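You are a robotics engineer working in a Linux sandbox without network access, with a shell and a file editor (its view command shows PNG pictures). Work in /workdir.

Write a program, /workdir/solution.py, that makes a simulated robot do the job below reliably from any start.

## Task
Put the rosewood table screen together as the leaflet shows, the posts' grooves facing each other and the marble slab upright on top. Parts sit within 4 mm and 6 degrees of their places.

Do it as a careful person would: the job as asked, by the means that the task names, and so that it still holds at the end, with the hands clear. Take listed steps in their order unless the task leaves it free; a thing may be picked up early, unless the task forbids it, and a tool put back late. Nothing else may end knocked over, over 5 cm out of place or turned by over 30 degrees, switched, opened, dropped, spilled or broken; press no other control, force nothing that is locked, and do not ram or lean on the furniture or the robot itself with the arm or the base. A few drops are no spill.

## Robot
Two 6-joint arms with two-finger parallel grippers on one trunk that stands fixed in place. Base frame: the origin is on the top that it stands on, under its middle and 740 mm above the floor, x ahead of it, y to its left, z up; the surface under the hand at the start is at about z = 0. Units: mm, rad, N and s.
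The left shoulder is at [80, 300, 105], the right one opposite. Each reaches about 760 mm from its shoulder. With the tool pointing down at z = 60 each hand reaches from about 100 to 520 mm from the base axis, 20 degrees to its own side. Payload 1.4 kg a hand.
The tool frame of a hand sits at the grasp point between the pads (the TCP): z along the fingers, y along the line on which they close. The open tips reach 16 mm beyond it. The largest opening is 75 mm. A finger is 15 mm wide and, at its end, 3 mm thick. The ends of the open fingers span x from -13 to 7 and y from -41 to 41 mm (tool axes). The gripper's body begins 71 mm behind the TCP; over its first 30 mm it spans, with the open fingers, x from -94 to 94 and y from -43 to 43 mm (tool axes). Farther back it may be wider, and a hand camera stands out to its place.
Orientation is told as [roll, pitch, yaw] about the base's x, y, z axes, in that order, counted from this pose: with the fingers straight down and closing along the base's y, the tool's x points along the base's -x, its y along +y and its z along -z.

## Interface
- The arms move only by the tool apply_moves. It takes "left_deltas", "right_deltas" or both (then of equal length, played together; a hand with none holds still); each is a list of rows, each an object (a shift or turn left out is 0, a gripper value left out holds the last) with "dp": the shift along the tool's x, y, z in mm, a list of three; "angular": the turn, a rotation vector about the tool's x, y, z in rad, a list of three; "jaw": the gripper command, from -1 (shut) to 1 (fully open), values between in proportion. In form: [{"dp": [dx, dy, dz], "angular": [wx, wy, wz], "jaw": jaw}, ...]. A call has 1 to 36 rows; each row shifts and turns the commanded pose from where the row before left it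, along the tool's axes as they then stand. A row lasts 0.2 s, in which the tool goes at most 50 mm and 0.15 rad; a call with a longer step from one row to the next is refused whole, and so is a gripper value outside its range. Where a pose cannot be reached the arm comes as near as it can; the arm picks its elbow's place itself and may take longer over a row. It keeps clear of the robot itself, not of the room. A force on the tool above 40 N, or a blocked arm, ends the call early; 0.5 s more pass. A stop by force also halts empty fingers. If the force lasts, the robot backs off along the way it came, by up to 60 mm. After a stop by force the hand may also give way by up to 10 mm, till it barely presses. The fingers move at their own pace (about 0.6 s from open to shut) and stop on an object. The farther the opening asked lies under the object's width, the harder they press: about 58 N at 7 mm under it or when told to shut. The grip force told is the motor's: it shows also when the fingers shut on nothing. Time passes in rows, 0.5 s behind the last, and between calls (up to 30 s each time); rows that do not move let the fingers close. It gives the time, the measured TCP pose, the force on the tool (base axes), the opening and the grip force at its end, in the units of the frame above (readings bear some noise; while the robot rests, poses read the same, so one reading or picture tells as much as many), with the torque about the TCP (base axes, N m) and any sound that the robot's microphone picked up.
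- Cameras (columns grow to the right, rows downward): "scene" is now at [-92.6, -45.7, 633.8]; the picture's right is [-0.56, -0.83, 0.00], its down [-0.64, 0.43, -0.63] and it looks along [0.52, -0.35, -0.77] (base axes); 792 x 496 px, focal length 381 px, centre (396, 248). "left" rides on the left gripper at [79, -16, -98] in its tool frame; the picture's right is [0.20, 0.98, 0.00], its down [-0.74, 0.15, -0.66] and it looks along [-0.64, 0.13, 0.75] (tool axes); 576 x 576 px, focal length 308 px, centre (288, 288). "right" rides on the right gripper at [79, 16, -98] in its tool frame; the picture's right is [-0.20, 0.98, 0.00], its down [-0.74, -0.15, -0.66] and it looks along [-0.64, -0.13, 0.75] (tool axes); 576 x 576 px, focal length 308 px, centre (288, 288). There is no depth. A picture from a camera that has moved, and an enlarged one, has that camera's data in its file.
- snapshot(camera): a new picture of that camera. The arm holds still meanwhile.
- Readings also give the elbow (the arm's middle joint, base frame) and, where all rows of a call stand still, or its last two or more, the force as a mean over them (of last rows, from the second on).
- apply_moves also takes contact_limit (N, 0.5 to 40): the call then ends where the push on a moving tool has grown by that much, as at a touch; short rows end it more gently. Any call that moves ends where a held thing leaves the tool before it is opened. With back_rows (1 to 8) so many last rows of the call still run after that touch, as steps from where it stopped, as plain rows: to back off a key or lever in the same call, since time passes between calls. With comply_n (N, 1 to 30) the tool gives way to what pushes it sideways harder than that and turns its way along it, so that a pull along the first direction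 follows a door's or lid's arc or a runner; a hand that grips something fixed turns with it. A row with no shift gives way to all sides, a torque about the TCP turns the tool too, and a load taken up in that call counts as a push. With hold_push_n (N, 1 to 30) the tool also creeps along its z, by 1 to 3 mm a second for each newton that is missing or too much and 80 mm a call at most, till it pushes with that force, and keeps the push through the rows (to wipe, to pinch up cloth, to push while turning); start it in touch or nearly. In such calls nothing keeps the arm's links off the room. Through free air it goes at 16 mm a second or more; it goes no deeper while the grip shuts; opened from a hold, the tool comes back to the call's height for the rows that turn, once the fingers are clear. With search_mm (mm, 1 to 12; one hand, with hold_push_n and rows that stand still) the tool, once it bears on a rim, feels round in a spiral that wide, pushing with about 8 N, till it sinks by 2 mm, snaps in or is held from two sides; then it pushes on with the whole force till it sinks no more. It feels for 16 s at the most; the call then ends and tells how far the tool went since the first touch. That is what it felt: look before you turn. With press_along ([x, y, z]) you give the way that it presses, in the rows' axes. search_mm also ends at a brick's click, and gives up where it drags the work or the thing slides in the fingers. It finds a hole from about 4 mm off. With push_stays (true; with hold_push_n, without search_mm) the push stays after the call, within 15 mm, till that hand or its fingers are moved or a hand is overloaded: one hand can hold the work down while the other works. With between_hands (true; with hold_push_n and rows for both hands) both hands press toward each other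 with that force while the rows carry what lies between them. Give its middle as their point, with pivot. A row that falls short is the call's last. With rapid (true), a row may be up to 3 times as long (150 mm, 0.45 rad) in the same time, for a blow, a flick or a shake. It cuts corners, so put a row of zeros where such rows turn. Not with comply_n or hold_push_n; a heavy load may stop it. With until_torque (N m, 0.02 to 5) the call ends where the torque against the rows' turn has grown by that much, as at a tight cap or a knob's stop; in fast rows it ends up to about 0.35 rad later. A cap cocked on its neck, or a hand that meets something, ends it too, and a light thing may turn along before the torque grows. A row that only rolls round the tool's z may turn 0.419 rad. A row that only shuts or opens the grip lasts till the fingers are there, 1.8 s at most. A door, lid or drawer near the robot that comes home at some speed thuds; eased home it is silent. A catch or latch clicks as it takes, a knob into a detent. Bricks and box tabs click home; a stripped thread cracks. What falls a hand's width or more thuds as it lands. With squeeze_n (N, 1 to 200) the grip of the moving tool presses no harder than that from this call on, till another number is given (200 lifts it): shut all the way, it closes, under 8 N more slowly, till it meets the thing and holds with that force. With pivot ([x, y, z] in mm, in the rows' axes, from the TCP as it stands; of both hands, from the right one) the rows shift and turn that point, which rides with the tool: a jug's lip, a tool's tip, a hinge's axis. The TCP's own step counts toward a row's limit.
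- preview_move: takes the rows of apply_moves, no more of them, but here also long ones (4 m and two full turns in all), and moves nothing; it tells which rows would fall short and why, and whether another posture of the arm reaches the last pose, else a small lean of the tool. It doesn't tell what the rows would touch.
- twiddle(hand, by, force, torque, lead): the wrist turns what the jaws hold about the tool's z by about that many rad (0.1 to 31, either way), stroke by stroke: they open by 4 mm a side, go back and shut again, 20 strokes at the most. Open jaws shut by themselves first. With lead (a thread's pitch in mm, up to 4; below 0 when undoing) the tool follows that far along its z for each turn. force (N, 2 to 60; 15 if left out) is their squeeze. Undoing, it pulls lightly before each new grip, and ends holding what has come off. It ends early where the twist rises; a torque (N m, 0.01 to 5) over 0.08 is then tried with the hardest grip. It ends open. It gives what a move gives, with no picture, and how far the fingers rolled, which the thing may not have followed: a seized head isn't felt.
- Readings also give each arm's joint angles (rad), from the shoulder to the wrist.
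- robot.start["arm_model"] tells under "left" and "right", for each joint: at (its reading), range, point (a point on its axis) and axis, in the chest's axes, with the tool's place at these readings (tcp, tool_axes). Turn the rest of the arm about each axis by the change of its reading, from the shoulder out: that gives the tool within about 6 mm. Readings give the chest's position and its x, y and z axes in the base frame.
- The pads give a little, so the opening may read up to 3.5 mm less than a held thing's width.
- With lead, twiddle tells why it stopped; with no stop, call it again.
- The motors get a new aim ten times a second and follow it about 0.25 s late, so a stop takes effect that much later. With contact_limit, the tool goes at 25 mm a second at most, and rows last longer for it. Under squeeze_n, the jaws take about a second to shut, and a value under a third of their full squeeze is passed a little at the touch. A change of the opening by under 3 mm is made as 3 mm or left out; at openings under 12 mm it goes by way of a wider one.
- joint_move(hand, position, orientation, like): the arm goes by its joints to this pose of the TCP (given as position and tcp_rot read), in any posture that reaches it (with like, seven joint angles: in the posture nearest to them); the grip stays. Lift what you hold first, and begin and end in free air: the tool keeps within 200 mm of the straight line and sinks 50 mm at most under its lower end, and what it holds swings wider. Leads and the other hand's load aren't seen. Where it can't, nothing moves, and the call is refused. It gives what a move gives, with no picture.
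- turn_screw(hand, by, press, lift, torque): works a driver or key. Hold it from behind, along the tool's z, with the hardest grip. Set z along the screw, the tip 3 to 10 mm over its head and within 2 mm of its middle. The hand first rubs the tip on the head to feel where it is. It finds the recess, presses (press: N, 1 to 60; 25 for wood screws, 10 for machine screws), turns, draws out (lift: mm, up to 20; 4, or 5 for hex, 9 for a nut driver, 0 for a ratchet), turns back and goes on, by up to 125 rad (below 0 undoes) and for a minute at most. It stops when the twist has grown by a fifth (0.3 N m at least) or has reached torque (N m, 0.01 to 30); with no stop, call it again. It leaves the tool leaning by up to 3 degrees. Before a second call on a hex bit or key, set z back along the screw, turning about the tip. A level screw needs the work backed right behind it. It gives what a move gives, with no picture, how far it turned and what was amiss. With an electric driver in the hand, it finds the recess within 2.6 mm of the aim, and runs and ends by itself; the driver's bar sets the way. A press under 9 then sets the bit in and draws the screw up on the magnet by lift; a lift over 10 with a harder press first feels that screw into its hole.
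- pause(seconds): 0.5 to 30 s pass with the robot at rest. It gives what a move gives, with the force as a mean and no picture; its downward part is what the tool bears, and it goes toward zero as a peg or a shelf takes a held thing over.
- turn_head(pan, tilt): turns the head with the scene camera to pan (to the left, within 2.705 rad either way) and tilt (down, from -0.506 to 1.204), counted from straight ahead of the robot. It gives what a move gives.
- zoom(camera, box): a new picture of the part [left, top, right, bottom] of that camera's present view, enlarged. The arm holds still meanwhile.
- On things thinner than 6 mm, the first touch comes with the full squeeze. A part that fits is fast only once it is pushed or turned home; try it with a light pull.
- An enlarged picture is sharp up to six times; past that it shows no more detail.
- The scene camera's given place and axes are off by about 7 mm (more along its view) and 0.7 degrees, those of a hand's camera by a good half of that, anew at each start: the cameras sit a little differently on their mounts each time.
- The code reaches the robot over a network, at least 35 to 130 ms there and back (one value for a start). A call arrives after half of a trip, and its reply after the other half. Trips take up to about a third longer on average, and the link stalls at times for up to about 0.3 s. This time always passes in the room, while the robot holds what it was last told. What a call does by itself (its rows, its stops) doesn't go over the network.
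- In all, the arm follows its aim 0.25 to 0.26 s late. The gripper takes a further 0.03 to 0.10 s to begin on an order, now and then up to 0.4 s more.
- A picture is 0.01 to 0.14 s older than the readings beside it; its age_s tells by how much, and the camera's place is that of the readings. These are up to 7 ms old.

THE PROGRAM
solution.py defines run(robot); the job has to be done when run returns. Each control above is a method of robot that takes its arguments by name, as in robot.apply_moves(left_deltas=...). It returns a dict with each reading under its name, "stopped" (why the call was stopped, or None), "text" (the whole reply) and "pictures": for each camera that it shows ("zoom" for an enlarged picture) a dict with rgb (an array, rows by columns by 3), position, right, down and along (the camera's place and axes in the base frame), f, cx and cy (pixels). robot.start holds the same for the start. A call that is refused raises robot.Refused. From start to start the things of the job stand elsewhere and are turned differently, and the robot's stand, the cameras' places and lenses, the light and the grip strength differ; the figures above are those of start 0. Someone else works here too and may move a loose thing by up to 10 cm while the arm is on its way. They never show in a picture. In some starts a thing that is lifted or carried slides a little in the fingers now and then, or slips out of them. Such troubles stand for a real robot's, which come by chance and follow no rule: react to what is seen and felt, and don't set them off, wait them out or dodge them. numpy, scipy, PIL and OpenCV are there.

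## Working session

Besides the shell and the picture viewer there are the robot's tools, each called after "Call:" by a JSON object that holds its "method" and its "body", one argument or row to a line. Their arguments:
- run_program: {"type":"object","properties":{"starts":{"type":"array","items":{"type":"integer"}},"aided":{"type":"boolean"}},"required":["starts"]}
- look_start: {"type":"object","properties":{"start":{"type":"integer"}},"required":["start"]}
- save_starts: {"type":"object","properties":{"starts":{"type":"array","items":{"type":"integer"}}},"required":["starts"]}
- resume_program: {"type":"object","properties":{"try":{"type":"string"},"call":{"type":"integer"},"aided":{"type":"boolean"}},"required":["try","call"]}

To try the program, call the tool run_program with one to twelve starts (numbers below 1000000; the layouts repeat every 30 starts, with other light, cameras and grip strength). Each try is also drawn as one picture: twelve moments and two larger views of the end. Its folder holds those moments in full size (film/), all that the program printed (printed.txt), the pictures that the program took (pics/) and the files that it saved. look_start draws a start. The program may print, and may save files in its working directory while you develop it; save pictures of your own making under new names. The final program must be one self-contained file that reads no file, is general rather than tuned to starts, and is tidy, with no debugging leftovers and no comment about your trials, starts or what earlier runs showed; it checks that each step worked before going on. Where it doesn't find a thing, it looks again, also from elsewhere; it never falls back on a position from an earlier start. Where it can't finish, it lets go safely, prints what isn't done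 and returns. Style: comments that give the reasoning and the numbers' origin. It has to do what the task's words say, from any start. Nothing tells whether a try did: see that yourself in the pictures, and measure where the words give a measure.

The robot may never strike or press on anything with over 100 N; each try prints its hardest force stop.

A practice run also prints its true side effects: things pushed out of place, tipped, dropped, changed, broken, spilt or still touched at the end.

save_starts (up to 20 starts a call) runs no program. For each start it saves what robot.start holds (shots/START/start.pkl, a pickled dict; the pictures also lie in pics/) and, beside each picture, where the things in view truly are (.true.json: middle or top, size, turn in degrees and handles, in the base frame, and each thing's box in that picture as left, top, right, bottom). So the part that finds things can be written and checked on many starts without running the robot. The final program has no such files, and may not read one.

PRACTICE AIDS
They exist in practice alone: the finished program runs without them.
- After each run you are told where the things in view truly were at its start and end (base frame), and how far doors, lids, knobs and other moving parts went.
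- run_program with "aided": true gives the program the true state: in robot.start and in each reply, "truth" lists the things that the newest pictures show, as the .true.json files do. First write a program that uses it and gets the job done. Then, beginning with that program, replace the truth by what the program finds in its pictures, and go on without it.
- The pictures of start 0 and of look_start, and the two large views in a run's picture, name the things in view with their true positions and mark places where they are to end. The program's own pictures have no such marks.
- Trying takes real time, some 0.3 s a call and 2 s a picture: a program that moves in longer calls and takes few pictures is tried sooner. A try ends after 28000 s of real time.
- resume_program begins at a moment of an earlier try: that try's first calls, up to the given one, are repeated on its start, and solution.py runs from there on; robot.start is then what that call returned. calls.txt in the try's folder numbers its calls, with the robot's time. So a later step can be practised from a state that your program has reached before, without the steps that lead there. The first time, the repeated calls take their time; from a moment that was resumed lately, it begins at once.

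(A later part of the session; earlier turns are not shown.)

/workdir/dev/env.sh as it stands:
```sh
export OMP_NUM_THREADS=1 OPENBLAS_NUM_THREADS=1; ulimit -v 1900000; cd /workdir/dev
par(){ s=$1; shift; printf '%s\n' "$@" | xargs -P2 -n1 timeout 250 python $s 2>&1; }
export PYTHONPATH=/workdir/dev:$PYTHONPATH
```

```bash
cd /workdir/dev; . ./env.sh; for s in 200 203 205 207 208 212 214 216; do echo "== $s"; grep -h "credit bracket\|bracket. id\|REFOUND bracket\|LOST" ../runs/078_start$s/log.txt | sed 's/  */ /g' | cut -c1-120 | awk '{printf "%s\n",$0}' | grep -v "credit.*-> 0" | head -60; done
```

```text
== 200
[249] credit bracket1 support 0.64 match 1.00 size 96 -> 236
[249] fit 99 c249 s bracket1 id 0.64 sh0.82 f 1717 [ 0.2 0.5 -0.6 -0. 0.3 -0.2]
[249] ## REFOUND bracket1 holder -> holder 0.4 mm 0 deg, calls 241-249
[294] fit 118 c294 s bracket2 id 0.17 sh0.84 f 1717 [ 1.5 -3.4 0.8 -0.3 4.9 -2.8]
[295] fit 119 c295 s bracket2 id 0.11 sh0.84 f 1717 [-1.7 -0.1 1. -0.7 -1. 0.5]
[296] fit 120 c296 s bracket2 id 0.06 sh0.70 f 1707 [ 1. 0.4 1.6 0.2 -0.5 -0.2]
[297] credit bracket2 support 0.64 match 0.97 size 58 -> 214
[297] fit 121 c297 s bracket2 id 0.64 sh0.54 f 1707 [-0. -0.2 0.2 -0.6 -0.6 0. ]
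[297] ## REFOUND bracket2 stand -> stand 0.3 mm 1 deg, calls 286-297
[305] fit 125 c305 s bracket3 id 0.17 sh0.84 f 1717 [ 1.6 -3.1 0.8 0.2 4.8 -2.3]
[306] credit bracket3 support 0.61 match 1.00 size 96 -> 232
[306] fit 126 c306 s bracket3 id 0.61 sh0.82 f 1717 [ 0.4 0.2 -0.4 -0.1 0.3 -0.1]
[306] ## REFOUND bracket3 holder -> holder 0.3 mm 0 deg, calls 297-306
[348] fit 144 c348 s bracket4 id 0.19 sh0.93 f 1717 [ 0.6 1.4 1.7 13.3 6.1 -0.6]
[349] fit 145 c349 s bracket4 id 0.21 sh0.96 f 1717 [ 3. -2.8 4.3 2.6 -7.3 2.6]
[350] credit bracket4 support 0.63 match 0.94 size 96 -> 222
[350] fit 146 c350 s bracket4 id 0.63 sh0.81 f 1707 [ 0.3 0.3 -0.5 -0.2 0.3 -0.6]
[350] ## REFOUND bracket4 holder -> holder 0.2 mm 1 deg, calls 340-350
[358] fit 150 c358 s bracket1 id 0.19 sh0.93 f 1717 [ 0.6 0.8 2.1 12.5 5.8 -1.6]
[359] fit 151 c359 s bracket1 id 0.16 sh0.84 f 1717 [ 1.4 -3.6 0.9 0.3 4.8 -0.2]
[360] fit 152 c360 s bracket1 id 0.27 sh0.82 f 1707 [-1.2 -0.8 3.1 -0.2 0.8 0. ]
[361] fit 153 c361 s bracket1 id 0.17 sh0.74 f 1717 [-1.3 -1.2 -1.6 0.1 2.2 -0. ]
[362] credit bracket1 support 0.59 match 0.95 size 68 -> 212
[362] fit 154 c362 s bracket1 id 0.59 sh0.75 f 1700 [-0.4 0.8 1.8 -1. -0.7 -0.5]
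[362] ## REFOUND bracket1 stand -> stand 0.6 mm 1 deg, calls 350-362
[420] fit 185 c420 s bracket3 id 0.19 sh0.94 f 1717 [ 0.7 1. 2.1 13.6 5.9 0.2]
[421] fit 186 c421 s bracket3 id 0.18 sh0.79 f 1717 [ 2.3 -5.5 -0.6 -1.8 5.1 0.5]
[422] fit 187 c422 s bracket3 id 0.19 sh0.78 f 1717 [ 3.4 -8.4 -1.5 -7.7 4.2 0.8]
[423] fit 188 c423 s bracket3 id 0.15 sh0.75 f 1717 [-1. 0.1 -4. 1.9 -1. -1.1]
[424] credit bracket3 support 0.57 match 0.96 size 99 -> 222
[424] fit 189 c424 s bracket3 id 0.57 sh0.87 f 1717 [-0.2 -0.4 1. -0.1 -0.1 -0.4]
[424] ## REFOUND bracket3 stand -> stand 1.0 mm 0 deg, calls 412-424
[432] fit 193 c432 s bracket4 id 0.21 sh0.90 f 1707 [ 3.4 -3.9 3.9 -1.9 -7.3 1. ]
[433] fit 194 c433 s bracket4 id 0.17 sh0.84 f 1707 [ 2. -3.8 0.3 -0.2 4. -2.9]
[434] fit 195 c434 s bracket4 id 0.19 sh0.89 f 1700 [ 5.3 -6.2 3. -3.1 -8.5 1. ]
[435] credit bracket4 support 0.65 match 0.90 size 96 -> 216
[435] fit 196 c435 s bracket4 id 0.65 sh0.81 f 1717 [ 0.4 -0. -0.6 -0.2 0.4 -0.4]
[435] ## REFOUND bracket4 holder -> holder 0.4 mm 0 deg, calls 424-435
[488] fit 217 c488 s bracket4 id 0.22 sh0.87 f 1717 [ 1.6 -3.1 -0.3 0.2 5. 1.2]
[489] fit 218 c489 s bracket4 id 0.22 sh0.96 f 1717 [ 3. -1.6 3.9 -0.2 -7.2 0.8]
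[490] fit 219 c490 s bracket4 id 0.20 sh0.77 f 1717 [ 2.8 -7.5 -2. -11.5 5.6 -0.7]
[491] fit 220 c491 s bracket4 id 0.18 sh0.80 f 1707 [ 2.5 -6.8 -1.3 -2. 5. -4.7]
[492] credit bracket4 support 0.60 match 0.94 size 100 -> 220
[492] fit 221 c492 s bracket4 id 0.60 sh0.83 f 1717 [-0.5 -0.1 0.1 -0.2 0. -0.2]
[492] ## REFOUND bracket4 stand -> stand 1.0 mm 1 deg, calls 480-492
[777] ## LOST slab stand c 717 not found: rail
== 203
[267] credit bracket1 support 0.64 match 1.00 size 96 -> 235
[267] fit 104 c267 s bracket1 id 0.64 sh0.81 f 1997 [ 0.2 -0.1 -0.5 -0.2 0.2 -0.7]
[267] ## REFOUND bracket1 holder -> holder 0.3 mm 1 deg, calls 259-267
[315] fit 123 c315 s bracket2 id 0.17 sh0.88 f 2009 [ 3.8 -5.4 1.3 2.3 -0.2 -2.2]
[316] credit bracket2 support 0.60 match 1.00 size 96 -> 232
[316] fit 124 c316 s bracket2 id 0.60 sh0.81 f 1988 [ 0.4 -0.1 -0.8 -0.4 0.3 -0.8]
[316] ## REFOUND bracket2 holder -> holder 0.2 mm 1 deg, calls 307-316
[324] fit 128 c324 s bracket1 id 0.18 sh0.89 f 1997 [ 5.1 -5.9 4.1 4.3 -3.2 -3.4]
[325] fit 129 c325 s bracket1 id 0.13 sh0.50 f 2009 [ 8.1 -0.6 -2.7 0. 0.5 0.2]
[326] fit 130 c326 s bracket1 id 0.06 sh0.63 f 1997 [ 1.1 -0.5 -2.6 -0. 0.6 -0. ]
[327] credit bracket1 support 0.52 match 0.96 size 72 -> 211
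[327] fit 131 c327 s bracket1 id 0.52 sh0.72 f 1997 [-0.7 0.7 1.7 -1.2 -0.7 -1. ]
[327] ## REFOUND bracket1 stand -> stand 0.9 mm 1 deg, calls 316-327
[372] fit 148 c372 s bracket3 id 0.17 sh0.88 f 1997 [ 3.8 -4.9 1.3 3.6 -0.3 -0.9]
[373] fit 149 c373 s bracket3 id 0.16 sh0.81 f 1988 [ 4.4 -5.6 -0.4 1.5 0.2 -1.5]
[374] credit bracket3 support 0.61 match 1.00 size 96 -> 233
[374] fit 150 c374 s bracket3 id 0.61 sh0.81 f 2009 [ 0.3 0.1 -0.9 -0.5 0.4 -0.9]
[374] ## REFOUND bracket3 holder -> holder 0.3 mm 1 deg, calls 364-374
[382] fit 154 c382 s bracket2 id 0.17 sh0.87 f 2009 [ 3.9 -5.2 1.1 2.7 -0.2 -1.6]
[383] fit 155 c383 s bracket2 id 0.16 sh0.79 f 1997 [ 4.4 -5.6 -0.5 2.3 0.3 -0.9]
[384] fit 156 c384 s bracket2 id 0.16 sh0.51 f 1988 [ 8.1 -0.6 -3.4 0. 0.6 -0.3]
[385] fit 157 c385 s bracket2 id 0.06 sh0.70 f 1997 [ 0.6 0.2 2. -0.4 0.9 0.1]
[386] credit bracket2 support 0.56 match 0.95 size 70 -> 211
[386] fit 158 c386 s bracket2 id 0.56 sh0.78 f 1988 [-0.5 1.2 2.9 -1.4 -0.8 -0.4]
[386] ## REFOUND bracket2 stand -> stand 1.3 mm 1 deg, calls 374-386
[446] fit 192 c446 s bracket4 id 0.18 sh0.88 f 1997 [ 3.8 -4.7 0.8 4.1 0.2 -1.9]
[447] fit 193 c447 s bracket4 id 0.14 sh0.81 f 2009 [ 4.2 -4.7 0. 4.8 0.4 -2.1]
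[448] fit 194 c448 s bracket4 id 0.16 sh0.76 f 2009 [ 5.5 -5.6 -1.3 6.8 -0.8 -2.9]
[449] fit 195 c449 s bracket4 id 0.15 sh0.50 f 1997 [ 8.1 -0.6 -2.5 -0. 0.4 -0.1]
[450] credit bracket4 support 0.51 match 0.95 size 101 -> 214
[450] fit 196 c450 s bracket4 id 0.51 sh0.89 f 2009 [-0.3 -0.7 2.4 0.6 0.1 -0.6]
[450] ## REFOUND bracket4 stand -> stand 2.2 mm 0 deg, calls 438-450
[458] fit 200 c458 s bracket3 id 0.17 sh0.86 f 2009 [ 4. -5.9 0.8 1.3 0.3 -3. ]
[459] fit 201 c459 s bracket3 id 0.13 sh0.79 f 1997 [ 4.6 -6.3 -1. 0.8 0.6 -3.8]
[460] credit bracket3 support 0.62 match 1.00 size 94 -> 233
[460] fit 202 c460 s bracket3 id 0.62 sh0.81 f 2009 [ 0.5 -0.2 -1. -0.6 0.4 -0.9]
[460] ## REFOUND bracket3 holder -> holder 0.2 mm 0 deg, calls 450-460
[544] fit 229 c544 s bracket3 id 0.19 sh0.89 f 2009 [ 4.8 -5.1 3.4 4.7 -2.7 -1.6]
[545] fit 230 c545 s bracket3 id 0.14 sh0.75 f 1997 [ 6.2 -7. -1.3 -10.2 -0.7 0.8]
[546] fit 231 c546 s bracket3 id 0.18 sh0.79 f 1988 [ 7.3 -7. -1.1 -4. -3.6 -1.6]
[547] fit 232 c547 s bracket3 id 0.18 sh0.81 f 2009 [ 4. -4.2 -0.2 0.2 0.8 1.1]
[548] credit bracket3 support 0.55 match 0.96 size 92 -> 217
[548] fit 233 c548 s bracket3 id 0.55 sh0.77 f 1997 [-0.1 -0.3 -0. -0.3 0.2 -0.5]
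[548] ## REFOUND bracket3 stand -> stand 0.2 mm 0 deg, calls 536-548
== 205
[268] credit bracket1 support 0.61 match 1.00 size 80 -> 227
[268] fit 101 c268 s bracket1 id 0.61 sh1.00 f 1846 [-1.1 -0. 1.7 -0.4 -0.1 -0.5]
[268] ## REFOUND bracket1 holder -> holder 0.4 mm 1 deg, calls 258-268
[316] fit 120 c316 s bracket2 id 0.26 sh1.00 f 1846 [ 3. 0.9 3.3 2.8 -4.2 -1.1]
[317] fit 121 c317 s bracket2 id 0.19 sh0.44 f 1846 [ 1.5 -1.3 1.4 -0.3 0.4 0.4]
[318] credit bracket2 support 0.65 match 0.95 size 53 -> 210
[318] fit 122 c318 s bracket2 id 0.65 sh0.44 f 1835 [-0.5 -0.1 -0.2 -0.5 -0.9 -0. ]
[318] ## REFOUND bracket2 stand -> stand 0.5 mm 1 deg, calls 306-318
[328] fit 126 c328 s bracket3 id 0.24 sh0.98 f 1846 [ 3.2 0.4 2.6 0. -3.9 -1.3]
[329] credit bracket3 support 0.64 match 1.00 size 74 -> 227
[329] fit 127 c329 s bracket3 id 0.64 sh0.90 f 1835 [ 0. -0.1 -0.6 -0.9 0.3 -1.6]
[329] ## REFOUND bracket3 holder -> holder 0.4 mm 2 deg, calls 318-329
[402] fit 160 c402 s bracket4 id 0.25 sh0.98 f 1846 [ 2.8 0.9 2.3 0.9 -3.9 -1.8]
[405] fit 161 c405 s bracket4 id 0.37 sh1.00 f 1827 [-0.2 19.6 5.3 2.2 -0.1 -6. ]
[406] fit 162 c406 s bracket4 id 0.23 sh0.52 f 1835 [-1.9 3.8 -7.9 -1.1 -2. 0.5]
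[407] credit bracket4 support 0.63 match 0.97 size 96 -> 228
[407] fit 163 c407 s bracket4 id 0.63 sh0.82 f 1846 [-0.6 -0.7 -0.2 -0.4 0.1 -1.3]
[407] ## REFOUND bracket4 stand -> stand 1.2 mm 1 deg, calls 392-407
[415] credit bracket1 support 0.63 match 1.00 size 78 -> 228
[415] fit 167 c415 s bracket1 id 0.63 sh0.97 f 1846 [-1.5 0.5 0.9 -0.3 -0. -0.7]
[415] ## REFOUND bracket1 holder -> holder 0.9 mm 0 deg, calls 407-415
[463] fit 185 c463 s bracket3 id 0.38 sh1.00 f 1827 [ 2.6 -20.5 6.9 -1.7 -2.9 2.7]
[464] fit 186 c464 s bracket3 id 0.21 sh0.92 f 1835 [ 0.9 -0.9 1. -3.4 7. -1.2]
[465] credit bracket3 support 0.66 match 1.00 size 74 -> 229
[465] fit 187 c465 s bracket3 id 0.66 sh0.90 f 1846 [ 0.1 -0.6 -0.9 -1. 0.4 -1.7]
[465] ## REFOUND bracket3 holder -> holder 0.9 mm 0 deg, calls 453-465
[475] fit 191 c475 s bracket1 id 0.38 sh1.00 f 1827 [ 1.7 -20.6 5.8 -1.7 -1.3 2.6]
[476] fit 192 c476 s bracket1 id 0.25 sh1.00 f 1835 [ 2.9 0.6 3. 2.7 -4. -1.2]
[477] fit 193 c477 s bracket1 id 0.45 sh1.00 f 1846 [ 1.4 18.8 9.8 11.8 2.6 -1.2]
[478] credit bracket1 support 0.70 match 0.96 size 50 -> 213
[478] fit 194 c478 s bracket1 id 0.70 sh0.46 f 1827 [-0.6 -0.2 -0.3 -0.4 -0.7 -0. ]
[478] ## REFOUND bracket1 stand -> stand 0.2 mm 1 deg, calls 465-478
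[539] fit 218 c539 s bracket3 id 0.25 sh0.99 f 1835 [ 2.9 0.8 2.5 3.2 -4.1 0.7]
[540] fit 219 c540 s bracket3 id 0.27 sh0.98 f 1827 [ 2.8 0.5 2.4 0.8 -3.8 -2.1]
[541] fit 220 c541 s bracket3 id 0.25 sh0.97 f 1846 [ 2.6 -1.2 3.2 3.5 -4.5 1.3]
[542] credit bracket3 support 0.45 match 1.00 size 78 -> 214
[542] fit 221 c542 s bracket3 id 0.45 sh0.98 f 1846 [ 0.5 19.6 8.5 11.7 3.9 -1.1]
[542] ## ## REFOUND bracket3 stand -> stand 57.5 mm 180 deg, calls 529-542
[561] fit 227 c561 s bracket3 id 0.40 sh1.00 f 1835 [ -1. -21.6 0.6 -1.9 -1. 2.5]
[562] fit 228 c562 s bracket3 id 0.25 sh0.96 f 1846 [ 2.7 -0.7 2.1 -0. -3.8 -1.4]
[563] fit 229 c563 s bracket3 id 0.22 sh0.95 f 1846 [ 3.1 -3.2 1.5 -1.5 -4. 1.1]
[564] fit 230 c564 s bracket3 id 0.42 sh1.00 f 1846 [ 1.6 18.1 9.4 11.6 2.9 -1.6]
[565] credit bracket3 support 0.57 match 0.95 size 82 -> 214
[565] fit 231 c565 s bracket3 id 0.57 sh0.70 f 1846 [ 0.2 -0.7 -0.3 -0.4 0.1 -0.8]
== 207
[335] credit bracket1 support 0.74 match 1.00 size 50 -> 224
[335] fit 139 c335 s bracket1 id 0.74 sh0.38 f 1496 [ 1. -1.1 -0.4 -0.6 0.1 -1.5]
[335] ## REFOUND bracket1 holder -> holder 1.3 mm 1 deg, calls 321-335
[390] fit 158 c390 s bracket2 id 0.13 sh0.31 f 1487 [-1.2 -1.4 2.2 0.6 -0.6 -0.2]
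[392] fit 159 c392 s bracket2 id 0.32 sh0.97 f 1487 [-1.9 -0.9 -5.6 -2.9 0.5 0.9]
[393] fit 160 c393 s bracket2 id 0.26 sh1.00 f 1487 [ 0.9 -0.6 -1.2 -6.1 0. 0. ]
[394] fit 161 c394 s bracket2 id 0.33 sh1.00 f 1487 [-0.5 9.1 9.3 0.9 -0. -0. ]
[395] fit 162 c395 s bracket2 id 0.30 sh1.00 f 1496 [ -0.7 18.8 13.4 -14.9 -0. -0. ]
[396] fit 163 c396 s bracket2 id 0.30 sh1.00 f 1496 [-1.4 -8.5 3.4 -5.2 -0.1 -0. ]
[397] fit 164 c397 s bracket2 id 0.29 sh1.00 f 1496 [ -0.6 18.9 13.6 -14.8 -0. -0. ]
[398] fit 165 c398 s bracket2 id 0.29 sh1.00 f 1496 [ -1.4 -19.8 -0. 0. 0. 0.4]
[402] credit bracket2 support 0.59 match 1.00 size 56 -> 218
[402] fit 167 c402 l bracket2 id 0.59 sh1.00 f 1531 [-1.5 -0.5 -2.7 -0.9 1.6 -0.2]
[404] ## REFOUND bracket2 holder -> holder 1.9 mm 2 deg, calls 377-404
[422] credit bracket4 support 0.63 match 0.97 size 104 -> 231
[422] fit 172 c422 s bracket4 id 0.63 sh0.88 f 1481 [-0.8 -0.4 1.6 -0.3 -0.2 -1.2]
[422] ## REFOUND bracket4 stand -> stand 1.4 mm 1 deg, calls 404-422
[475] fit 191 c475 s bracket3 id 0.46 sh0.23 f 1496 [ 1.1 -3.7 -20.7 1.8 1.6 0. ]
[477] fit 192 c477 s bracket3 id 0.52 sh0.97 f 1487 [-1.9 7.4 -7.8 -2.4 -1.1 -0.3]
[478] fit 193 c478 s bracket3 id 0.21 sh1.00 f 1496 [-0.3 2.8 -6.5 -6.6 -0. -0. ]
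[479] fit 194 c479 s bracket3 id 0.19 sh1.00 f 1481 [ 0.7 -3.3 -11.4 -3.3 0. -0. ]
[480] fit 195 c480 s bracket3 id 0.26 sh1.00 f 1481 [-16. 5.9 0.9 -0. 0. -4.8]
[481] fit 196 c481 s bracket3 id 0.30 sh1.00 f 1487 [ 0.8 -12.2 5.7 -12.5 0.1 -0. ]
[482] fit 197 c482 s bracket3 id 0.29 sh1.00 f 1487 [ -0.6 19.1 14.4 -14.9 0. 0. ]
[483] fit 198 c483 s bracket3 id 0.19 sh1.00 f 1496 [ 0.4 7. -1.6 0.7 0. -0. ]
[489] fit 201 c489 l bracket3 id 0.09 sh0.68 f 1531 [ 0.8 -0.1 0.5 -0.6 1.5 0.4]
[490] credit bracket3 support 0.65 match 1.00 size 56 -> 221
[490] fit 202 c490 l bracket3 id 0.65 sh1.00 f 1410 [-1.4 -0.2 1.6 -0.2 0.4 -0.4]
[492] ## REFOUND bracket3 stand -> stand 3.9 mm 1 deg, calls 458-492
[511] fit 207 c511 s bracket1 id 0.28 sh0.97 f 1496 [-2. -0.2 -5.6 -2.7 0.3 0.8]
[512] fit 208 c512 s bracket1 id 0.29 sh1.00 f 1496 [-16.5 5.2 0.7 0. 0. -0.4]
[513] fit 209 c513 s bracket1 id 0.21 sh1.00 f 1496 [-0. 0.9 -6.7 -5.1 -0. 0. ]
[514] fit 210 c514 s bracket1 id 0.27 sh1.00 f 1481 [-0.1 8.4 16.8 -3.6 0. -0. ]
[515] fit 211 c515 s bracket1 id 0.34 sh1.00 f 1487 [ 0.3 -14.9 8.2 -12.4 0. -0. ]
[516] fit 212 c516 s bracket1 id 0.27 sh1.00 f 1487 [ -0.8 26.4 14.1 -14.9 -0. -0. ]
[517] fit 213 c517 s bracket1 id 0.23 sh1.00 f 1487 [-3.1 -2.6 0.2 -0. 0. -6.7]
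[522] fit 216 c522 r bracket1 id 0.54 sh0.87 f 1505 [ 0.4 -0.7 4.7 2.7 1.9 1.3]
[523] fit 217 c523 r bracket1 id 0.34 sh0.49 f 1531 [-1.7 -1.5 -7.3 2.2 -2.8 -0.9]
[524] fit 218 c524 r bracket1 id 0.13 sh0.67 f 1531 [-5.6 -2.2 -6.5 10.3 2.7 -2.7]
[525] fit 219 c525 r bracket1 id 0.10 sh0.36 f 1345 [ 0.1 -0.7 -13.4 1.4 0.2 0.3]
[527] fit 220 c527 r bracket1 id 0.13 sh1.00 f 1531 [ 0. -3.4 3.1 14.7 0. 0. ]
[528] fit 221 c528 r bracket1 id 0.16 sh0.80 f 1531 [-0. 10.6 3. 28.4 0. -0. ]
[529] fit 222 c529 r bracket1 id 0.24 sh1.00 f 1531 [-5.7 0. 5.6 -0. 21. -0. ]
[536] credit bracket1 support 0.61 match 1.00 size 104 -> 235
[536] fit 224 c536 l bracket1 id 0.61 sh0.88 f 1184 [-0.7 -1.7 2.1 0.8 -0.7 -0.5]
[538] ## REFOUND bracket1 holder -> holder 1.9 mm 1 deg, calls 492-538
[591] fit 243 c591 s bracket2 id 0.73 sh0.24 f 1496 [-0.3 0.4 3.4 0.5 -0.6 0.3]
[592] credit bracket2 support 0.45 match 1.00 size 74 -> 213
[592] fit 244 c592 s bracket2 id 0.45 sh0.97 f 1496 [-1.2 8.1 -3.8 -1.9 -0. -0.6]
[592] ## ## REFOUND bracket2 stand -> stand 57.7 mm 179 deg, calls 573-592
[630] fit 254 c630 s bracket2 id 0.69 sh0.23 f 1496 [-1.2 -2.2 0.3 0.4 -0.7 0.5]
[631] fit 255 c631 s bracket2 id 0.37 sh0.95 f 1496 [-0.6 2.6 -6.4 -2.7 -2.1 0.2]
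[632] fit 256 c632 s bracket2 id 0.16 sh1.00 f 1487 [ 0.3 7. -4.9 -0.6 0. 0. ]
[633] fit 257 c633 s bracket2 id 0.31 sh1.00 f 1496 [-0. -5.3 7.3 2.3 -0. -0. ]
[634] fit 258 c634 s bracket2 id 0.28 sh1.00 f 1496 [ 0.2 -11.9 -0.5 -21.1 0. -0. ]
[635] fit 259 c635 s bracket2 id 0.27 sh1.00 f 1496 [ -1.1 24.9 21.5 -14.9 -0. -0. ]
[636] fit 260 c636 s bracket2 id 0.31 sh1.00 f 1481 [ 0.5 -15.4 9.2 -13.3 0. -0. ]
[637] fit 261 c637 s bracket2 id 0.32 sh1.00 f 1487 [-0.5 19.9 15.9 -0.3 0. -0. ]
[644] fit 265 c644 r bracket2 id 0.05 sh0.62 f 1531 [-6.7 1.5 -6.5 22.2 0.6 0. ]
[646] fit 266 c646 r bracket2 id 0.08 sh0.52 f 1268 [ 0.2 -1.3 -12.7 3.3 2.1 0.4]
== 208
[305] credit bracket1 support 0.64 match 1.00 size 69 -> 226
[305] fit 124 c305 s bracket1 id 0.64 sh0.89 f 1769 [-0. 0.2 -0.5 -0.3 0.1 -0.6]
[305] ## REFOUND bracket1 holder -> holder 0.4 mm 1 deg, calls 297-305
[348] credit bracket2 support 0.47 match 1.00 size 80 -> 216
[348] fit 143 c348 s bracket2 id 0.47 sh1.00 f 1762 [ 2.8 -18.9 9.4 -8.1 3.6 1.6]
[348] ## ## REFOUND bracket2 holder -> holder 39.6 mm 0 deg, calls 340-348
[357] credit bracket1 support 0.59 match 1.00 size 74 -> 224
[357] fit 148 c357 s bracket1 id 0.59 sh0.97 f 1779 [-0.4 -0.3 0.6 0.4 -0.1 0.8]
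[357] ## ## REFOUND bracket1 stand -> holder 228.2 mm 71 deg, calls 348-357
[374] fit 154 c374 s bracket2 id 0.44 sh1.00 f 1779 [ 1.6 -19.8 7.7 -7.8 1. 2.4]
[375] fit 155 c375 s bracket2 id 0.15 sh0.63 f 1762 [ 7.1 -1.7 -0.9 0.6 2.5 -0.1]
[376] fit 156 c376 s bracket2 id 0.30 sh0.88 f 1779 [-2.3 0.6 2.7 -1.3 0.5 -0.5]
[377] credit bracket2 support 0.62 match 0.95 size 58 -> 211
[377] fit 157 c377 s bracket2 id 0.62 sh0.49 f 1779 [-0.8 0.1 -0. -0.5 -0.6 -0.7]
[424] fit 176 c424 s bracket3 id 0.44 sh1.00 f 1779 [ 2.3 -19.5 8.7 -7.8 0.7 2.3]
[425] fit 177 c425 s bracket3 id 0.21 sh0.97 f 1779 [-0.1 -0.9 -0. -2.4 -0.9 -0.9]
[426] credit bracket3 support 0.68 match 1.00 size 74 -> 230
[426] fit 178 c426 s bracket3 id 0.68 sh1.00 f 1779 [-0.7 -0.4 1.5 0.1 0. 0.5]
[426] ## REFOUND bracket3 holder -> holder 0.3 mm 0 deg, calls 416-426
[434] fit 182 c434 s bracket1 id 0.48 sh1.00 f 1769 [ 3.1 -19.7 10.4 -8.1 3. 1.5]
[435] fit 183 c435 s bracket1 id 0.22 sh0.97 f 1779 [-0.1 -1. -0.1 -2.3 -0.8 -0.8]
[436] fit 184 c436 s bracket1 id 0.29 sh0.75 f 1779 [-1.8 -0.1 -3.6 0.2 0.1 -0.3]
[437] fit 185 c437 s bracket1 id 0.29 sh0.89 f 1769 [-2.4 0.9 4.7 -1. 0.2 -0.5]
[438] credit bracket1 support 0.70 match 0.95 size 52 -> 212
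[438] fit 186 c438 s bracket1 id 0.70 sh0.46 f 1762 [-0.5 -0.2 0.2 -0.4 -0.7 0.2]
[438] ## REFOUND bracket1 stand -> stand 0.3 mm 1 deg, calls 426-438
[512] fit 211 c512 s bracket4 id 0.48 sh1.00 f 1779 [ 1.4 -19.8 8.1 -7.9 5.9 1.5]
[513] fit 212 c513 s bracket4 id 0.22 sh1.00 f 1779 [ 4.4 -1.5 3.5 -4.9 -7.3 0.4]
[514] fit 213 c514 s bracket4 id 0.37 sh1.00 f 1779 [ 0.9 18.7 8.4 3.9 1. -4.7]
[515] fit 214 c515 s bracket4 id 0.28 sh0.75 f 1779 [-1.7 -0.3 -3.7 -0.6 0.3 0.1]
[516] credit bracket4 support 0.54 match 0.96 size 102 -> 221
[516] fit 215 c516 s bracket4 id 0.54 sh0.87 f 1762 [-0.6 -0.9 1.1 -0.1 -0.1 -1. ]
[516] ## REFOUND bracket4 stand -> stand 0.3 mm 1 deg, calls 504-516
[524] fit 219 c524 s bracket3 id 0.48 sh1.00 f 1779 [ 1.5 -19.7 8.4 -8. 5.9 1.4]
[525] fit 220 c525 s bracket3 id 0.22 sh0.93 f 1769 [-0.2 1.5 -0.5 1. -0.8 0.6]
[526] credit bracket3 support 0.64 match 1.00 size 76 -> 228
[526] fit 221 c526 s bracket3 id 0.64 sh1.00 f 1779 [-1.2 -0.3 2.3 0.2 -0.2 0.7]
[526] ## REFOUND bracket3 holder -> holder 0.2 mm 0 deg, calls 516-526
[607] fit 249 c607 s bracket3 id 0.46 sh1.00 f 1769 [ 1.1 -19.9 7.3 -7.9 3. 1.9]
[608] fit 250 c608 s bracket3 id 0.22 sh0.94 f 1769 [-0.1 1.2 -0.1 0.9 -0.8 0.2]
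[609] fit 251 c609 s bracket3 id 0.29 sh1.00 f 1762 [ 1.8 -0.9 2.7 -1.3 -12.9 -0.7]
[610] fit 252 c610 s bracket3 id 0.38 sh1.00 f 1762 [ 1.4 18.7 9.1 4.2 0.7 -4.3]
[611] credit bracket3 support 0.54 match 0.97 size 101 -> 221
[611] fit 253 c611 s bracket3 id 0.54 sh0.82 f 1769 [-0.6 -0.5 0.9 -0.1 0. -0.6]
[611] ## REFOUND bracket3 stand -> stand 0.4 mm 1 deg, calls 599-611
== 212
[242] credit bracket1 support 0.58 match 1.00 size 60 -> 219
[242] fit 93 c242 s bracket1 id 0.58 sh0.81 f 1668 [-1.4 -0.4 -0.8 0.2 1. 0.5]
[242] ## REFOUND bracket1 holder -> holder 1.2 mm 1 deg, calls 232-242
[285] credit bracket2 support 0.75 match 1.00 size 70 -> 234
[285] fit 110 c285 s bracket2 id 0.75 sh0.60 f 1661 [-1.7 -0.6 -1.8 -0.6 1.8 -0.3]
[285] ## REFOUND bracket2 holder -> holder 1.8 mm 2 deg, calls 275-285
[295] fit 114 c295 s bracket3 id 0.20 sh0.72 f 1678 [ 3.2 -6. -1.3 1.8 -5.1 0.8]
[296] fit 115 c296 s bracket3 id 0.29 sh0.82 f 1668 [-2.6 0.9 1.2 -0. 0.1 0.5]
[297] fit 116 c297 s bracket3 id 0.32 sh0.87 f 1661 [-3.8 2.8 2.4 -0.2 -0. 0.1]
[298] credit bracket3 support 0.60 match 0.97 size 51 -> 211
[298] fit 117 c298 s bracket3 id 0.60 sh0.44 f 1678 [-0.9 0.2 -0.2 -0.6 -0.7 0.1]
[298] ## REFOUND bracket3 stand -> stand 0.9 mm 1 deg, calls 285-298
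[371] fit 143 c371 s bracket4 id 0.21 sh0.72 f 1661 [ 3.4 -5.6 -2.4 0.5 -4.8 3.1]
[372] fit 144 c372 s bracket4 id 0.17 sh0.80 f 1678 [ 5.5 -5.7 -1.4 -6.9 -1.6 -1.3]
[373] fit 145 c373 s bracket4 id 0.31 sh0.77 f 1678 [-2.6 0.8 -0.4 -1.1 0.3 1.1]
[374] fit 146 c374 s bracket4 id 0.32 sh0.89 f 1668 [-3.1 4. 3.6 1.1 -1.1 0.2]
[375] credit bracket4 support 0.69 match 0.96 size 43 -> 211
[375] fit 147 c375 s bracket4 id 0.69 sh0.41 f 1678 [-0.5 -0. -0.3 -0.6 -0.7 0.3]
[375] ## REFOUND bracket4 stand -> stand 0.5 mm 1 deg, calls 361-375
[385] credit bracket1 support 0.60 match 1.00 size 60 -> 220
[385] fit 151 c385 s bracket1 id 0.60 sh0.80 f 1668 [-1. -0.2 -0.6 0.1 0.6 0. ]
[385] ## REFOUND bracket1 holder -> holder 0.2 mm 0 deg, calls 375-385
[430] fit 166 c430 s bracket2 id 0.44 sh0.28 f 1661 [ -6.6 0.5 -4.3 8.6 -15.6 -0.1]
[431] fit 167 c431 s bracket2 id 0.18 sh0.81 f 1668 [ 3. -5. -1.1 3. -5.1 1.2]
[432] fit 168 c432 s bracket2 id 0.17 sh0.79 f 1678 [ 5.7 -6.1 -1.9 -7.5 -1.6 -0.9]
[433] fit 169 c433 s bracket2 id 0.28 sh0.82 f 1678 [-3.1 0.7 2. -0.3 0.2 0.5]
[434] fit 170 c434 s bracket2 id 0.33 sh0.87 f 1678 [-3.3 3.9 2.5 0.7 -0.7 0.5]
[435] fit 171 c435 s bracket2 id 0.24 sh1.00 f 1668 [-6.8 -0. 9.8 0. 13.1 -0. ]
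[436] fit 172 c436 s bracket2 id 0.22 sh1.00 f 1678 [ -0. 3.1 -29.4 2.6 -0. -0. ]
[437] credit bracket2 support 0.72 match 0.97 size 131 -> 254
[437] fit 173 c437 s bracket2 id 0.72 sh1.00 f 1678 [ -0.1 -3. -11.3 -5.4 0. 0. ]
[513] fit 197 c513 s bracket1 id 0.23 sh0.69 f 1678 [-7. 2.4 -8.2 7.8 -3.3 0.3]
[514] fit 198 c514 s bracket1 id 0.30 sh0.44 f 1668 [ -6.4 1.4 -5.5 9.7 -10.8 -1. ]
[515] fit 199 c515 s bracket1 id 0.20 sh0.82 f 1678 [ 3.3 -4.7 -0.9 4.3 -4.9 1.4]
[516] fit 200 c516 s bracket1 id 0.18 sh0.88 f 1661 [ 4.1 -2.4 1.9 -3.6 1.6 2.6]
[517] fit 201 c517 s bracket1 id 0.31 sh0.83 f 1661 [-2.5 0.7 2.5 -0.4 0.2 0.1]
[518] credit bracket1 support 0.64 match 0.97 size 99 -> 231
[518] fit 202 c518 s bracket1 id 0.64 sh0.82 f 1678 [-0.1 -0.9 -0.5 -0.6 0.2 -1.2]
[518] ## REFOUND bracket1 stand -> stand 1.1 mm 1 deg, calls 502-518
[747] fit 286 c747 s bracket2 id 0.40 sh0.75 f 1678 [-7.3 -1.4 -8. 4.8 -3.1 0.7]
[748] fit 287 c748 s bracket2 id 0.25 sh0.46 f 1668 [-5.1 -0.4 -6.7 9.5 -6.3 0.3]
[749] fit 288 c749 s bracket2 id 0.19 sh0.71 f 1668 [ 3.9 -6.3 -2.5 0.6 -4.7 0.5]
[750] fit 289 c750 s bracket2 id 0.18 sh0.79 f 1661 [ 5.9 -6.9 -1. -8.2 -1.5 -3.4]
[751] credit bracket2 support 0.59 match 0.97 size 106 -> 227
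[751] fit 290 c751 s bracket2 id 0.59 sh0.83 f 1661 [-0.1 -0.8 0.3 -0.5 0.1 -1.6]
[751] ## REFOUND bracket2 stand -> stand 0.2 mm 1 deg, calls 737-751
== 214
[288] credit bracket1 support 0.61 match 1.00 size 96 -> 233
[288] fit 114 c288 s bracket1 id 0.61 sh0.82 f 1942 [-0.1 0.3 -0.2 -0. 0.1 -0.1]
[288] ## REFOUND bracket1 holder -> holder 0.3 mm 0 deg, calls 280-288
[329] fit 133 c329 s bracket2 id 0.19 sh0.83 f 1942 [2.3 4.9 0. 6.1 3.8 1.7]
[330] fit 134 c330 s bracket2 id 0.11 sh0.78 f 1942 [ 1.1 1.7 14.4 1.7 0. -1.2]
[331] fit 135 c331 s bracket2 id 0.10 sh0.70 f 1931 [ 2.1 0.7 5.6 -0.9 0.2 0.4]
[332] credit bracket2 support 0.67 match 0.96 size 56 -> 215
[332] fit 136 c332 s bracket2 id 0.67 sh0.53 f 1931 [-0.1 -0.2 -0.4 -0.5 -0.6 -0.2]
[332] ## REFOUND bracket2 stand -> stand 0.5 mm 1 deg, calls 321-332
[340] fit 140 c340 s bracket3 id 0.20 sh0.82 f 1931 [ 2.3 5.8 -0.1 7.5 3.7 2.3]
[341] credit bracket3 support 0.63 match 1.00 size 74 -> 226
[341] fit 141 c341 s bracket3 id 0.63 sh0.90 f 1942 [ 0.1 0.6 -0.5 0.8 0.3 1.4]
[341] ## REFOUND bracket3 holder -> holder 0.4 mm 1 deg, calls 332-341
[387] fit 159 c387 s bracket4 id 0.20 sh0.90 f 1942 [ 4.3 4. 5.1 1.5 -9. -1.3]
[388] fit 160 c388 s bracket4 id 0.24 sh0.97 f 1942 [ 2.9 0.6 5.1 -0.2 -7.5 1. ]
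[389] fit 161 c389 s bracket4 id 0.26 sh0.83 f 1942 [-1.1 -0.8 4.1 0.1 0.5 0.1]
[390] fit 162 c390 s bracket4 id 0.08 sh0.63 f 1942 [ 1.1 -0.3 -1.9 0.1 -0.1 0.2]
[391] credit bracket4 support 0.69 match 0.95 size 58 -> 215
[391] fit 163 c391 s bracket4 id 0.69 sh0.60 f 1931 [-0.5 -0.2 -0. -0.4 -0.6 0.6]
[391] ## REFOUND bracket4 stand -> stand 0.9 mm 1 deg, calls 379-391
[399] credit bracket1 support 0.63 match 1.00 size 96 -> 234
[399] fit 167 c399 s bracket1 id 0.63 sh0.82 f 1923 [ 0. -0. -0.1 -0.1 0. -0.2]
[399] ## REFOUND bracket1 holder -> holder 0.1 mm 0 deg, calls 391-399
[464] fit 199 c464 s bracket3 id 0.20 sh0.82 f 1923 [2.1 5.1 0.4 2.1 3.3 0.6]
[465] fit 200 c465 s bracket3 id 0.25 sh0.96 f 1942 [ 3.2 2.7 4.2 1.8 -7. -1.8]
[466] fit 201 c466 s bracket3 id 0.18 sh0.97 f 1923 [ 1.3 -1.4 1.2 -7.5 5.1 0.8]
[467] fit 202 c467 s bracket3 id 0.27 sh0.78 f 1923 [-0.8 -1.1 -0.1 -1.1 0.4 0.5]
[468] credit bracket3 support 0.53 match 0.96 size 99 -> 218
[468] fit 203 c468 s bracket3 id 0.53 sh0.87 f 1931 [-0.4 -0.6 1.4 0.1 -0.1 -1.5]
[468] ## REFOUND bracket3 stand -> stand 0.8 mm 1 deg, calls 456-468
[476] credit bracket1 support 0.64 match 1.00 size 96 -> 235
[476] fit 207 c476 s bracket1 id 0.64 sh0.82 f 1931 [-0.1 -0.3 0. -0.1 0.1 -0.3]
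[476] ## REFOUND bracket1 holder -> holder 0.4 mm 0 deg, calls 468-476
[557] fit 236 c557 s bracket1 id 0.42 sh0.97 f 1931 [ -1. -19.2 5.5 -15.2 2.9 2.4]
[558] fit 237 c558 s bracket1 id 0.17 sh0.89 f 1942 [ 1.6 5.1 1.1 3.2 2.6 -0.9]
[559] fit 238 c559 s bracket1 id 0.26 sh0.96 f 1923 [ 2.8 2.6 3.9 2.1 -7. -0.8]
[560] fit 239 c560 s bracket1 id 0.20 sh0.96 f 1923 [ 1. -2. 0.5 -7.6 5.4 0.8]
[561] credit bracket1 support 0.52 match 0.96 size 98 -> 216
[561] fit 240 c561 s bracket1 id 0.52 sh0.82 f 1942 [-0.4 -0.7 0.6 0. 0.1 -0.4]
[561] ## REFOUND bracket1 stand -> stand 1.2 mm 1 deg, calls 549-561
== 216
[257] credit bracket1 support 0.59 match 1.00 size 73 -> 223
[257] fit 102 c257 s bracket1 id 0.59 sh0.88 f 2030 [ 0.1 0.5 -0.7 1.7 0.3 2.7]
[257] ## REFOUND bracket1 holder -> holder 0.5 mm 3 deg, calls 249-257
[297] fit 120 c297 s bracket2 id 0.16 sh1.00 f 2022 [ 1.8 -0.4 3.2 -0.5 -4.6 0.8]
[298] fit 121 c298 s bracket2 id 0.17 sh0.51 f 2022 [ 1.7 -3.9 -11.2 1.1 1.1 -0.1]
[299] fit 122 c299 s bracket2 id 0.73 sh0.88 f 2042 [-0.3 -0.7 1. -0.1 0. -1.3]
[302] fit 123 c302 s bracket2 id 0.30 sh1.00 f 2042 [-1.2 3.3 -0.2 0. 0. 17.5]
[305] fit 124 c305 s bracket2 id 0.27 sh1.00 f 2030 [ 3.4 3.1 -0. -0. 0. -8.5]
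[306] fit 125 c306 s bracket2 id 0.11 sh1.00 f 2022 [ 0.1 17. 2.2 14. 0. 0. ]
[307] fit 126 c307 s bracket2 id 0.20 sh1.00 f 2042 [ 8.6 -19. -0.4 0. -0. -15.6]
[308] fit 127 c308 s bracket2 id 0.22 sh1.00 f 2042 [-1.3 -2.3 0.1 -0. 0. 1.5]
[309] fit 128 c309 s bracket2 id 0.20 sh1.00 f 2042 [ 4.6 -10.1 -0.3 0. -0.1 -0.3]
[315] credit bracket2 support 0.74 match 1.00 size 44 -> 221
[315] fit 130 c315 r bracket2 id 0.74 sh0.96 f 1296 [-0.3 0.1 0.4 0.5 0.3 -0.1]
[317] ## REFOUND bracket2 stand -> stand 0.9 mm 0 deg, calls 289-317
[327] fit 134 c327 s bracket3 id 0.24 sh0.98 f 2022 [ 2.7 -1. 5.8 -3.8 -12.5 -1.3]
[328] credit bracket3 support 0.67 match 1.00 size 72 -> 229
[328] fit 135 c328 s bracket3 id 0.67 sh0.88 f 2022 [ 0. -1.3 -0.4 -1.7 0.3 -3.2]
[328] ## REFOUND bracket3 holder -> holder 0.6 mm 3 deg, calls 317-328
[371] fit 153 c371 s bracket4 id 0.22 sh0.97 f 2042 [ 2.2 -0.6 6.5 -3.7 -12.6 -0. ]
[372] credit bracket4 support 0.49 match 1.00 size 83 -> 218
[372] fit 154 c372 s bracket4 id 0.49 sh1.00 f 2042 [-1.1 20.9 3.1 9.4 2.6 -1. ]
[372] ## ## REFOUND bracket4 stand -> stand 156.8 mm 1 deg, calls 363-372
[478] fit 187 c478 s bracket3 id 0.44 sh0.89 f 2042 [ -3.6 -17.4 -3. -3.4 -1.8 5. ]
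[479] fit 188 c479 s bracket3 id 0.25 sh0.99 f 2042 [ 3.8 1.8 11. -4.4 -12.3 0.4]
[480] credit bracket3 support 0.69 match 1.00 size 78 -> 233
[480] fit 189 c480 s bracket3 id 0.69 sh0.96 f 2042 [ 2. 1.4 3.8 -1.5 -0.4 -3. ]
[480] ## ## REFOUND bracket3 holder -> holder 4.3 mm 1 deg, calls 470-480
[498] fit 196 c498 s bracket4 id 0.41 sh1.00 f 2030 [ 0.4 -17.1 6.6 -3.7 1.9 3.7]
[499] fit 197 c499 s bracket4 id 0.24 sh1.00 f 2030 [ 3.7 1.4 10.4 -4.6 -12.2 -0.5]
[500] credit bracket4 support 0.50 match 0.93 size 78 -> 205
[500] fit 198 c500 s bracket4 id 0.50 sh1.00 f 2042 [ 0.6 22.3 6.9 9.2 2.2 -1.5]
[544] fit 215 c544 s bracket3 id 0.41 sh0.97 f 2022 [ -1.4 -18.9 1.3 -3.4 -0.8 5.6]
[545] fit 216 c545 s bracket3 id 0.23 sh0.97 f 2042 [ 1.3 -0.3 4. -4.9 0.5 -0.5]
[546] fit 217 c546 s bracket3 id 0.22 sh0.98 f 2042 [ 2.5 1. 3.6 1.9 -4.4 -0.4]
[547] credit bracket3 support 0.50 match 0.88 size 52 -> 189
[547] fit 218 c547 s bracket3 id 0.50 sh0.68 f 2030 [-1.3 20.8 3.6 8.3 2.7 -2.1]
[547] ## ## REFOUND bracket3 stand -> stand 57.5 mm 180 deg, calls 536-547
[642] fit 257 c642 s bracket3 id 0.42 sh0.89 f 2030 [ -4.7 -19.4 -4.4 -2.5 -3.6 4.1]
[645] fit 258 c645 s bracket3 id 0.22 sh0.98 f 2042 [ 2.4 1.3 2.9 1.4 -4.4 -2. ]
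[646] fit 259 c646 s bracket3 id 0.15 sh1.00 f 2042 [ 2. 1.4 3.7 1. -4.6 -0.1]
[647] fit 260 c647 s bracket3 id 0.36 sh0.63 f 2042 [-0.5 19.3 5. 2.9 -1.1 -5.9]
[648] fit 261 c648 s bracket3 id 0.23 sh0.15 f 2042 [ 4. -2.4 -12.9 1.1 1.6 0. ]
[649] fit 262 c649 s bracket3 id 0.70 sh0.26 f 2042 [ 0.2 -0.2 0.5 -0.4 -0.4 -0.4]
[650] fit 263 c650 s bracket3 id 0.14 sh1.00 f 2030 [-0.4 12.5 -2.4 9. 0. 0. ]
[651] fit 264 c651 s bracket3 id 0.24 sh1.00 f 2042 [-2.8 4.9 -0.2 -0. 0. 14.5]
[652] fit 265 c652 s bracket3 id 0.30 sh1.00 f 2022 [ 0.2 -4.1 -23.2 -5.3 -0. 0. ]
[653] fit 266 c653 s bracket3 id 0.22 sh1.00 f 2042 [13.7 -5.9 -0.3 0. -0. -0.3]
[654] fit 267 c654 s bracket3 id 0.11 sh1.00 f 2030 [-0.2 12.1 -2.3 8.2 0. 0. ]
[655] fit 268 c655 s bracket3 id 0.20 sh1.00 f 2042 [ -3.6 -11.7 0.1 -0. 0. -6.8]
[659] fit 270 c659 l bracket3 id 0.14 sh0.90 f 1070 [ 2.9 5.3 1.1 -1.2 7.1 -2.2]
[660] fit 271 c660 l bracket3 id 0.19 sh0.92 f 1161 [ 4.5 5.6 5.9 1. 2.7 -3.5]
[661] fit 272 c661 l bracket3 id 0.28 sh1.00 f 1251 [ 5.2 -0.9 3.5 -7.1 -5.9 -0.6]
[662] fit 273 c662 l bracket3 id 0.30 sh1.00 f 1345 [ 3. -1.6 4. -1.9 -4.1 -0.8]
[665] fit 274 c665 l bracket3 id 0.25 sh1.00 f 1544 [-3. -3.5 0. -0. -0. -1.4]
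[666] fit 275 c666 l bracket3 id 0.16 sh1.00 f 1531 [ 0. -6.7 1.9 -21.6 0. 0. ]
[667] fit 276 c667 l bracket3 id 0.17 sh1.00 f 1531 [-0. 5.3 2.3 -1.6 0. 0. ]
[673] fit 279 c673 r bracket3 id 0.19 sh0.75 f 1117 [ 6.5 -6. -4. 2.6 -1.7 1.4]
[674] fit 280 c674 r bracket3 id 0.10 sh0.51 f 1200 [-4.1 0.9 -5.8 -8.1 -6.6 -0.8]
[675] fit 281 c675 r bracket3 id 0.09 sh0.49 f 1287 [ 5.1 -1.4 12.3 1.5 5.3 -0.1]
```

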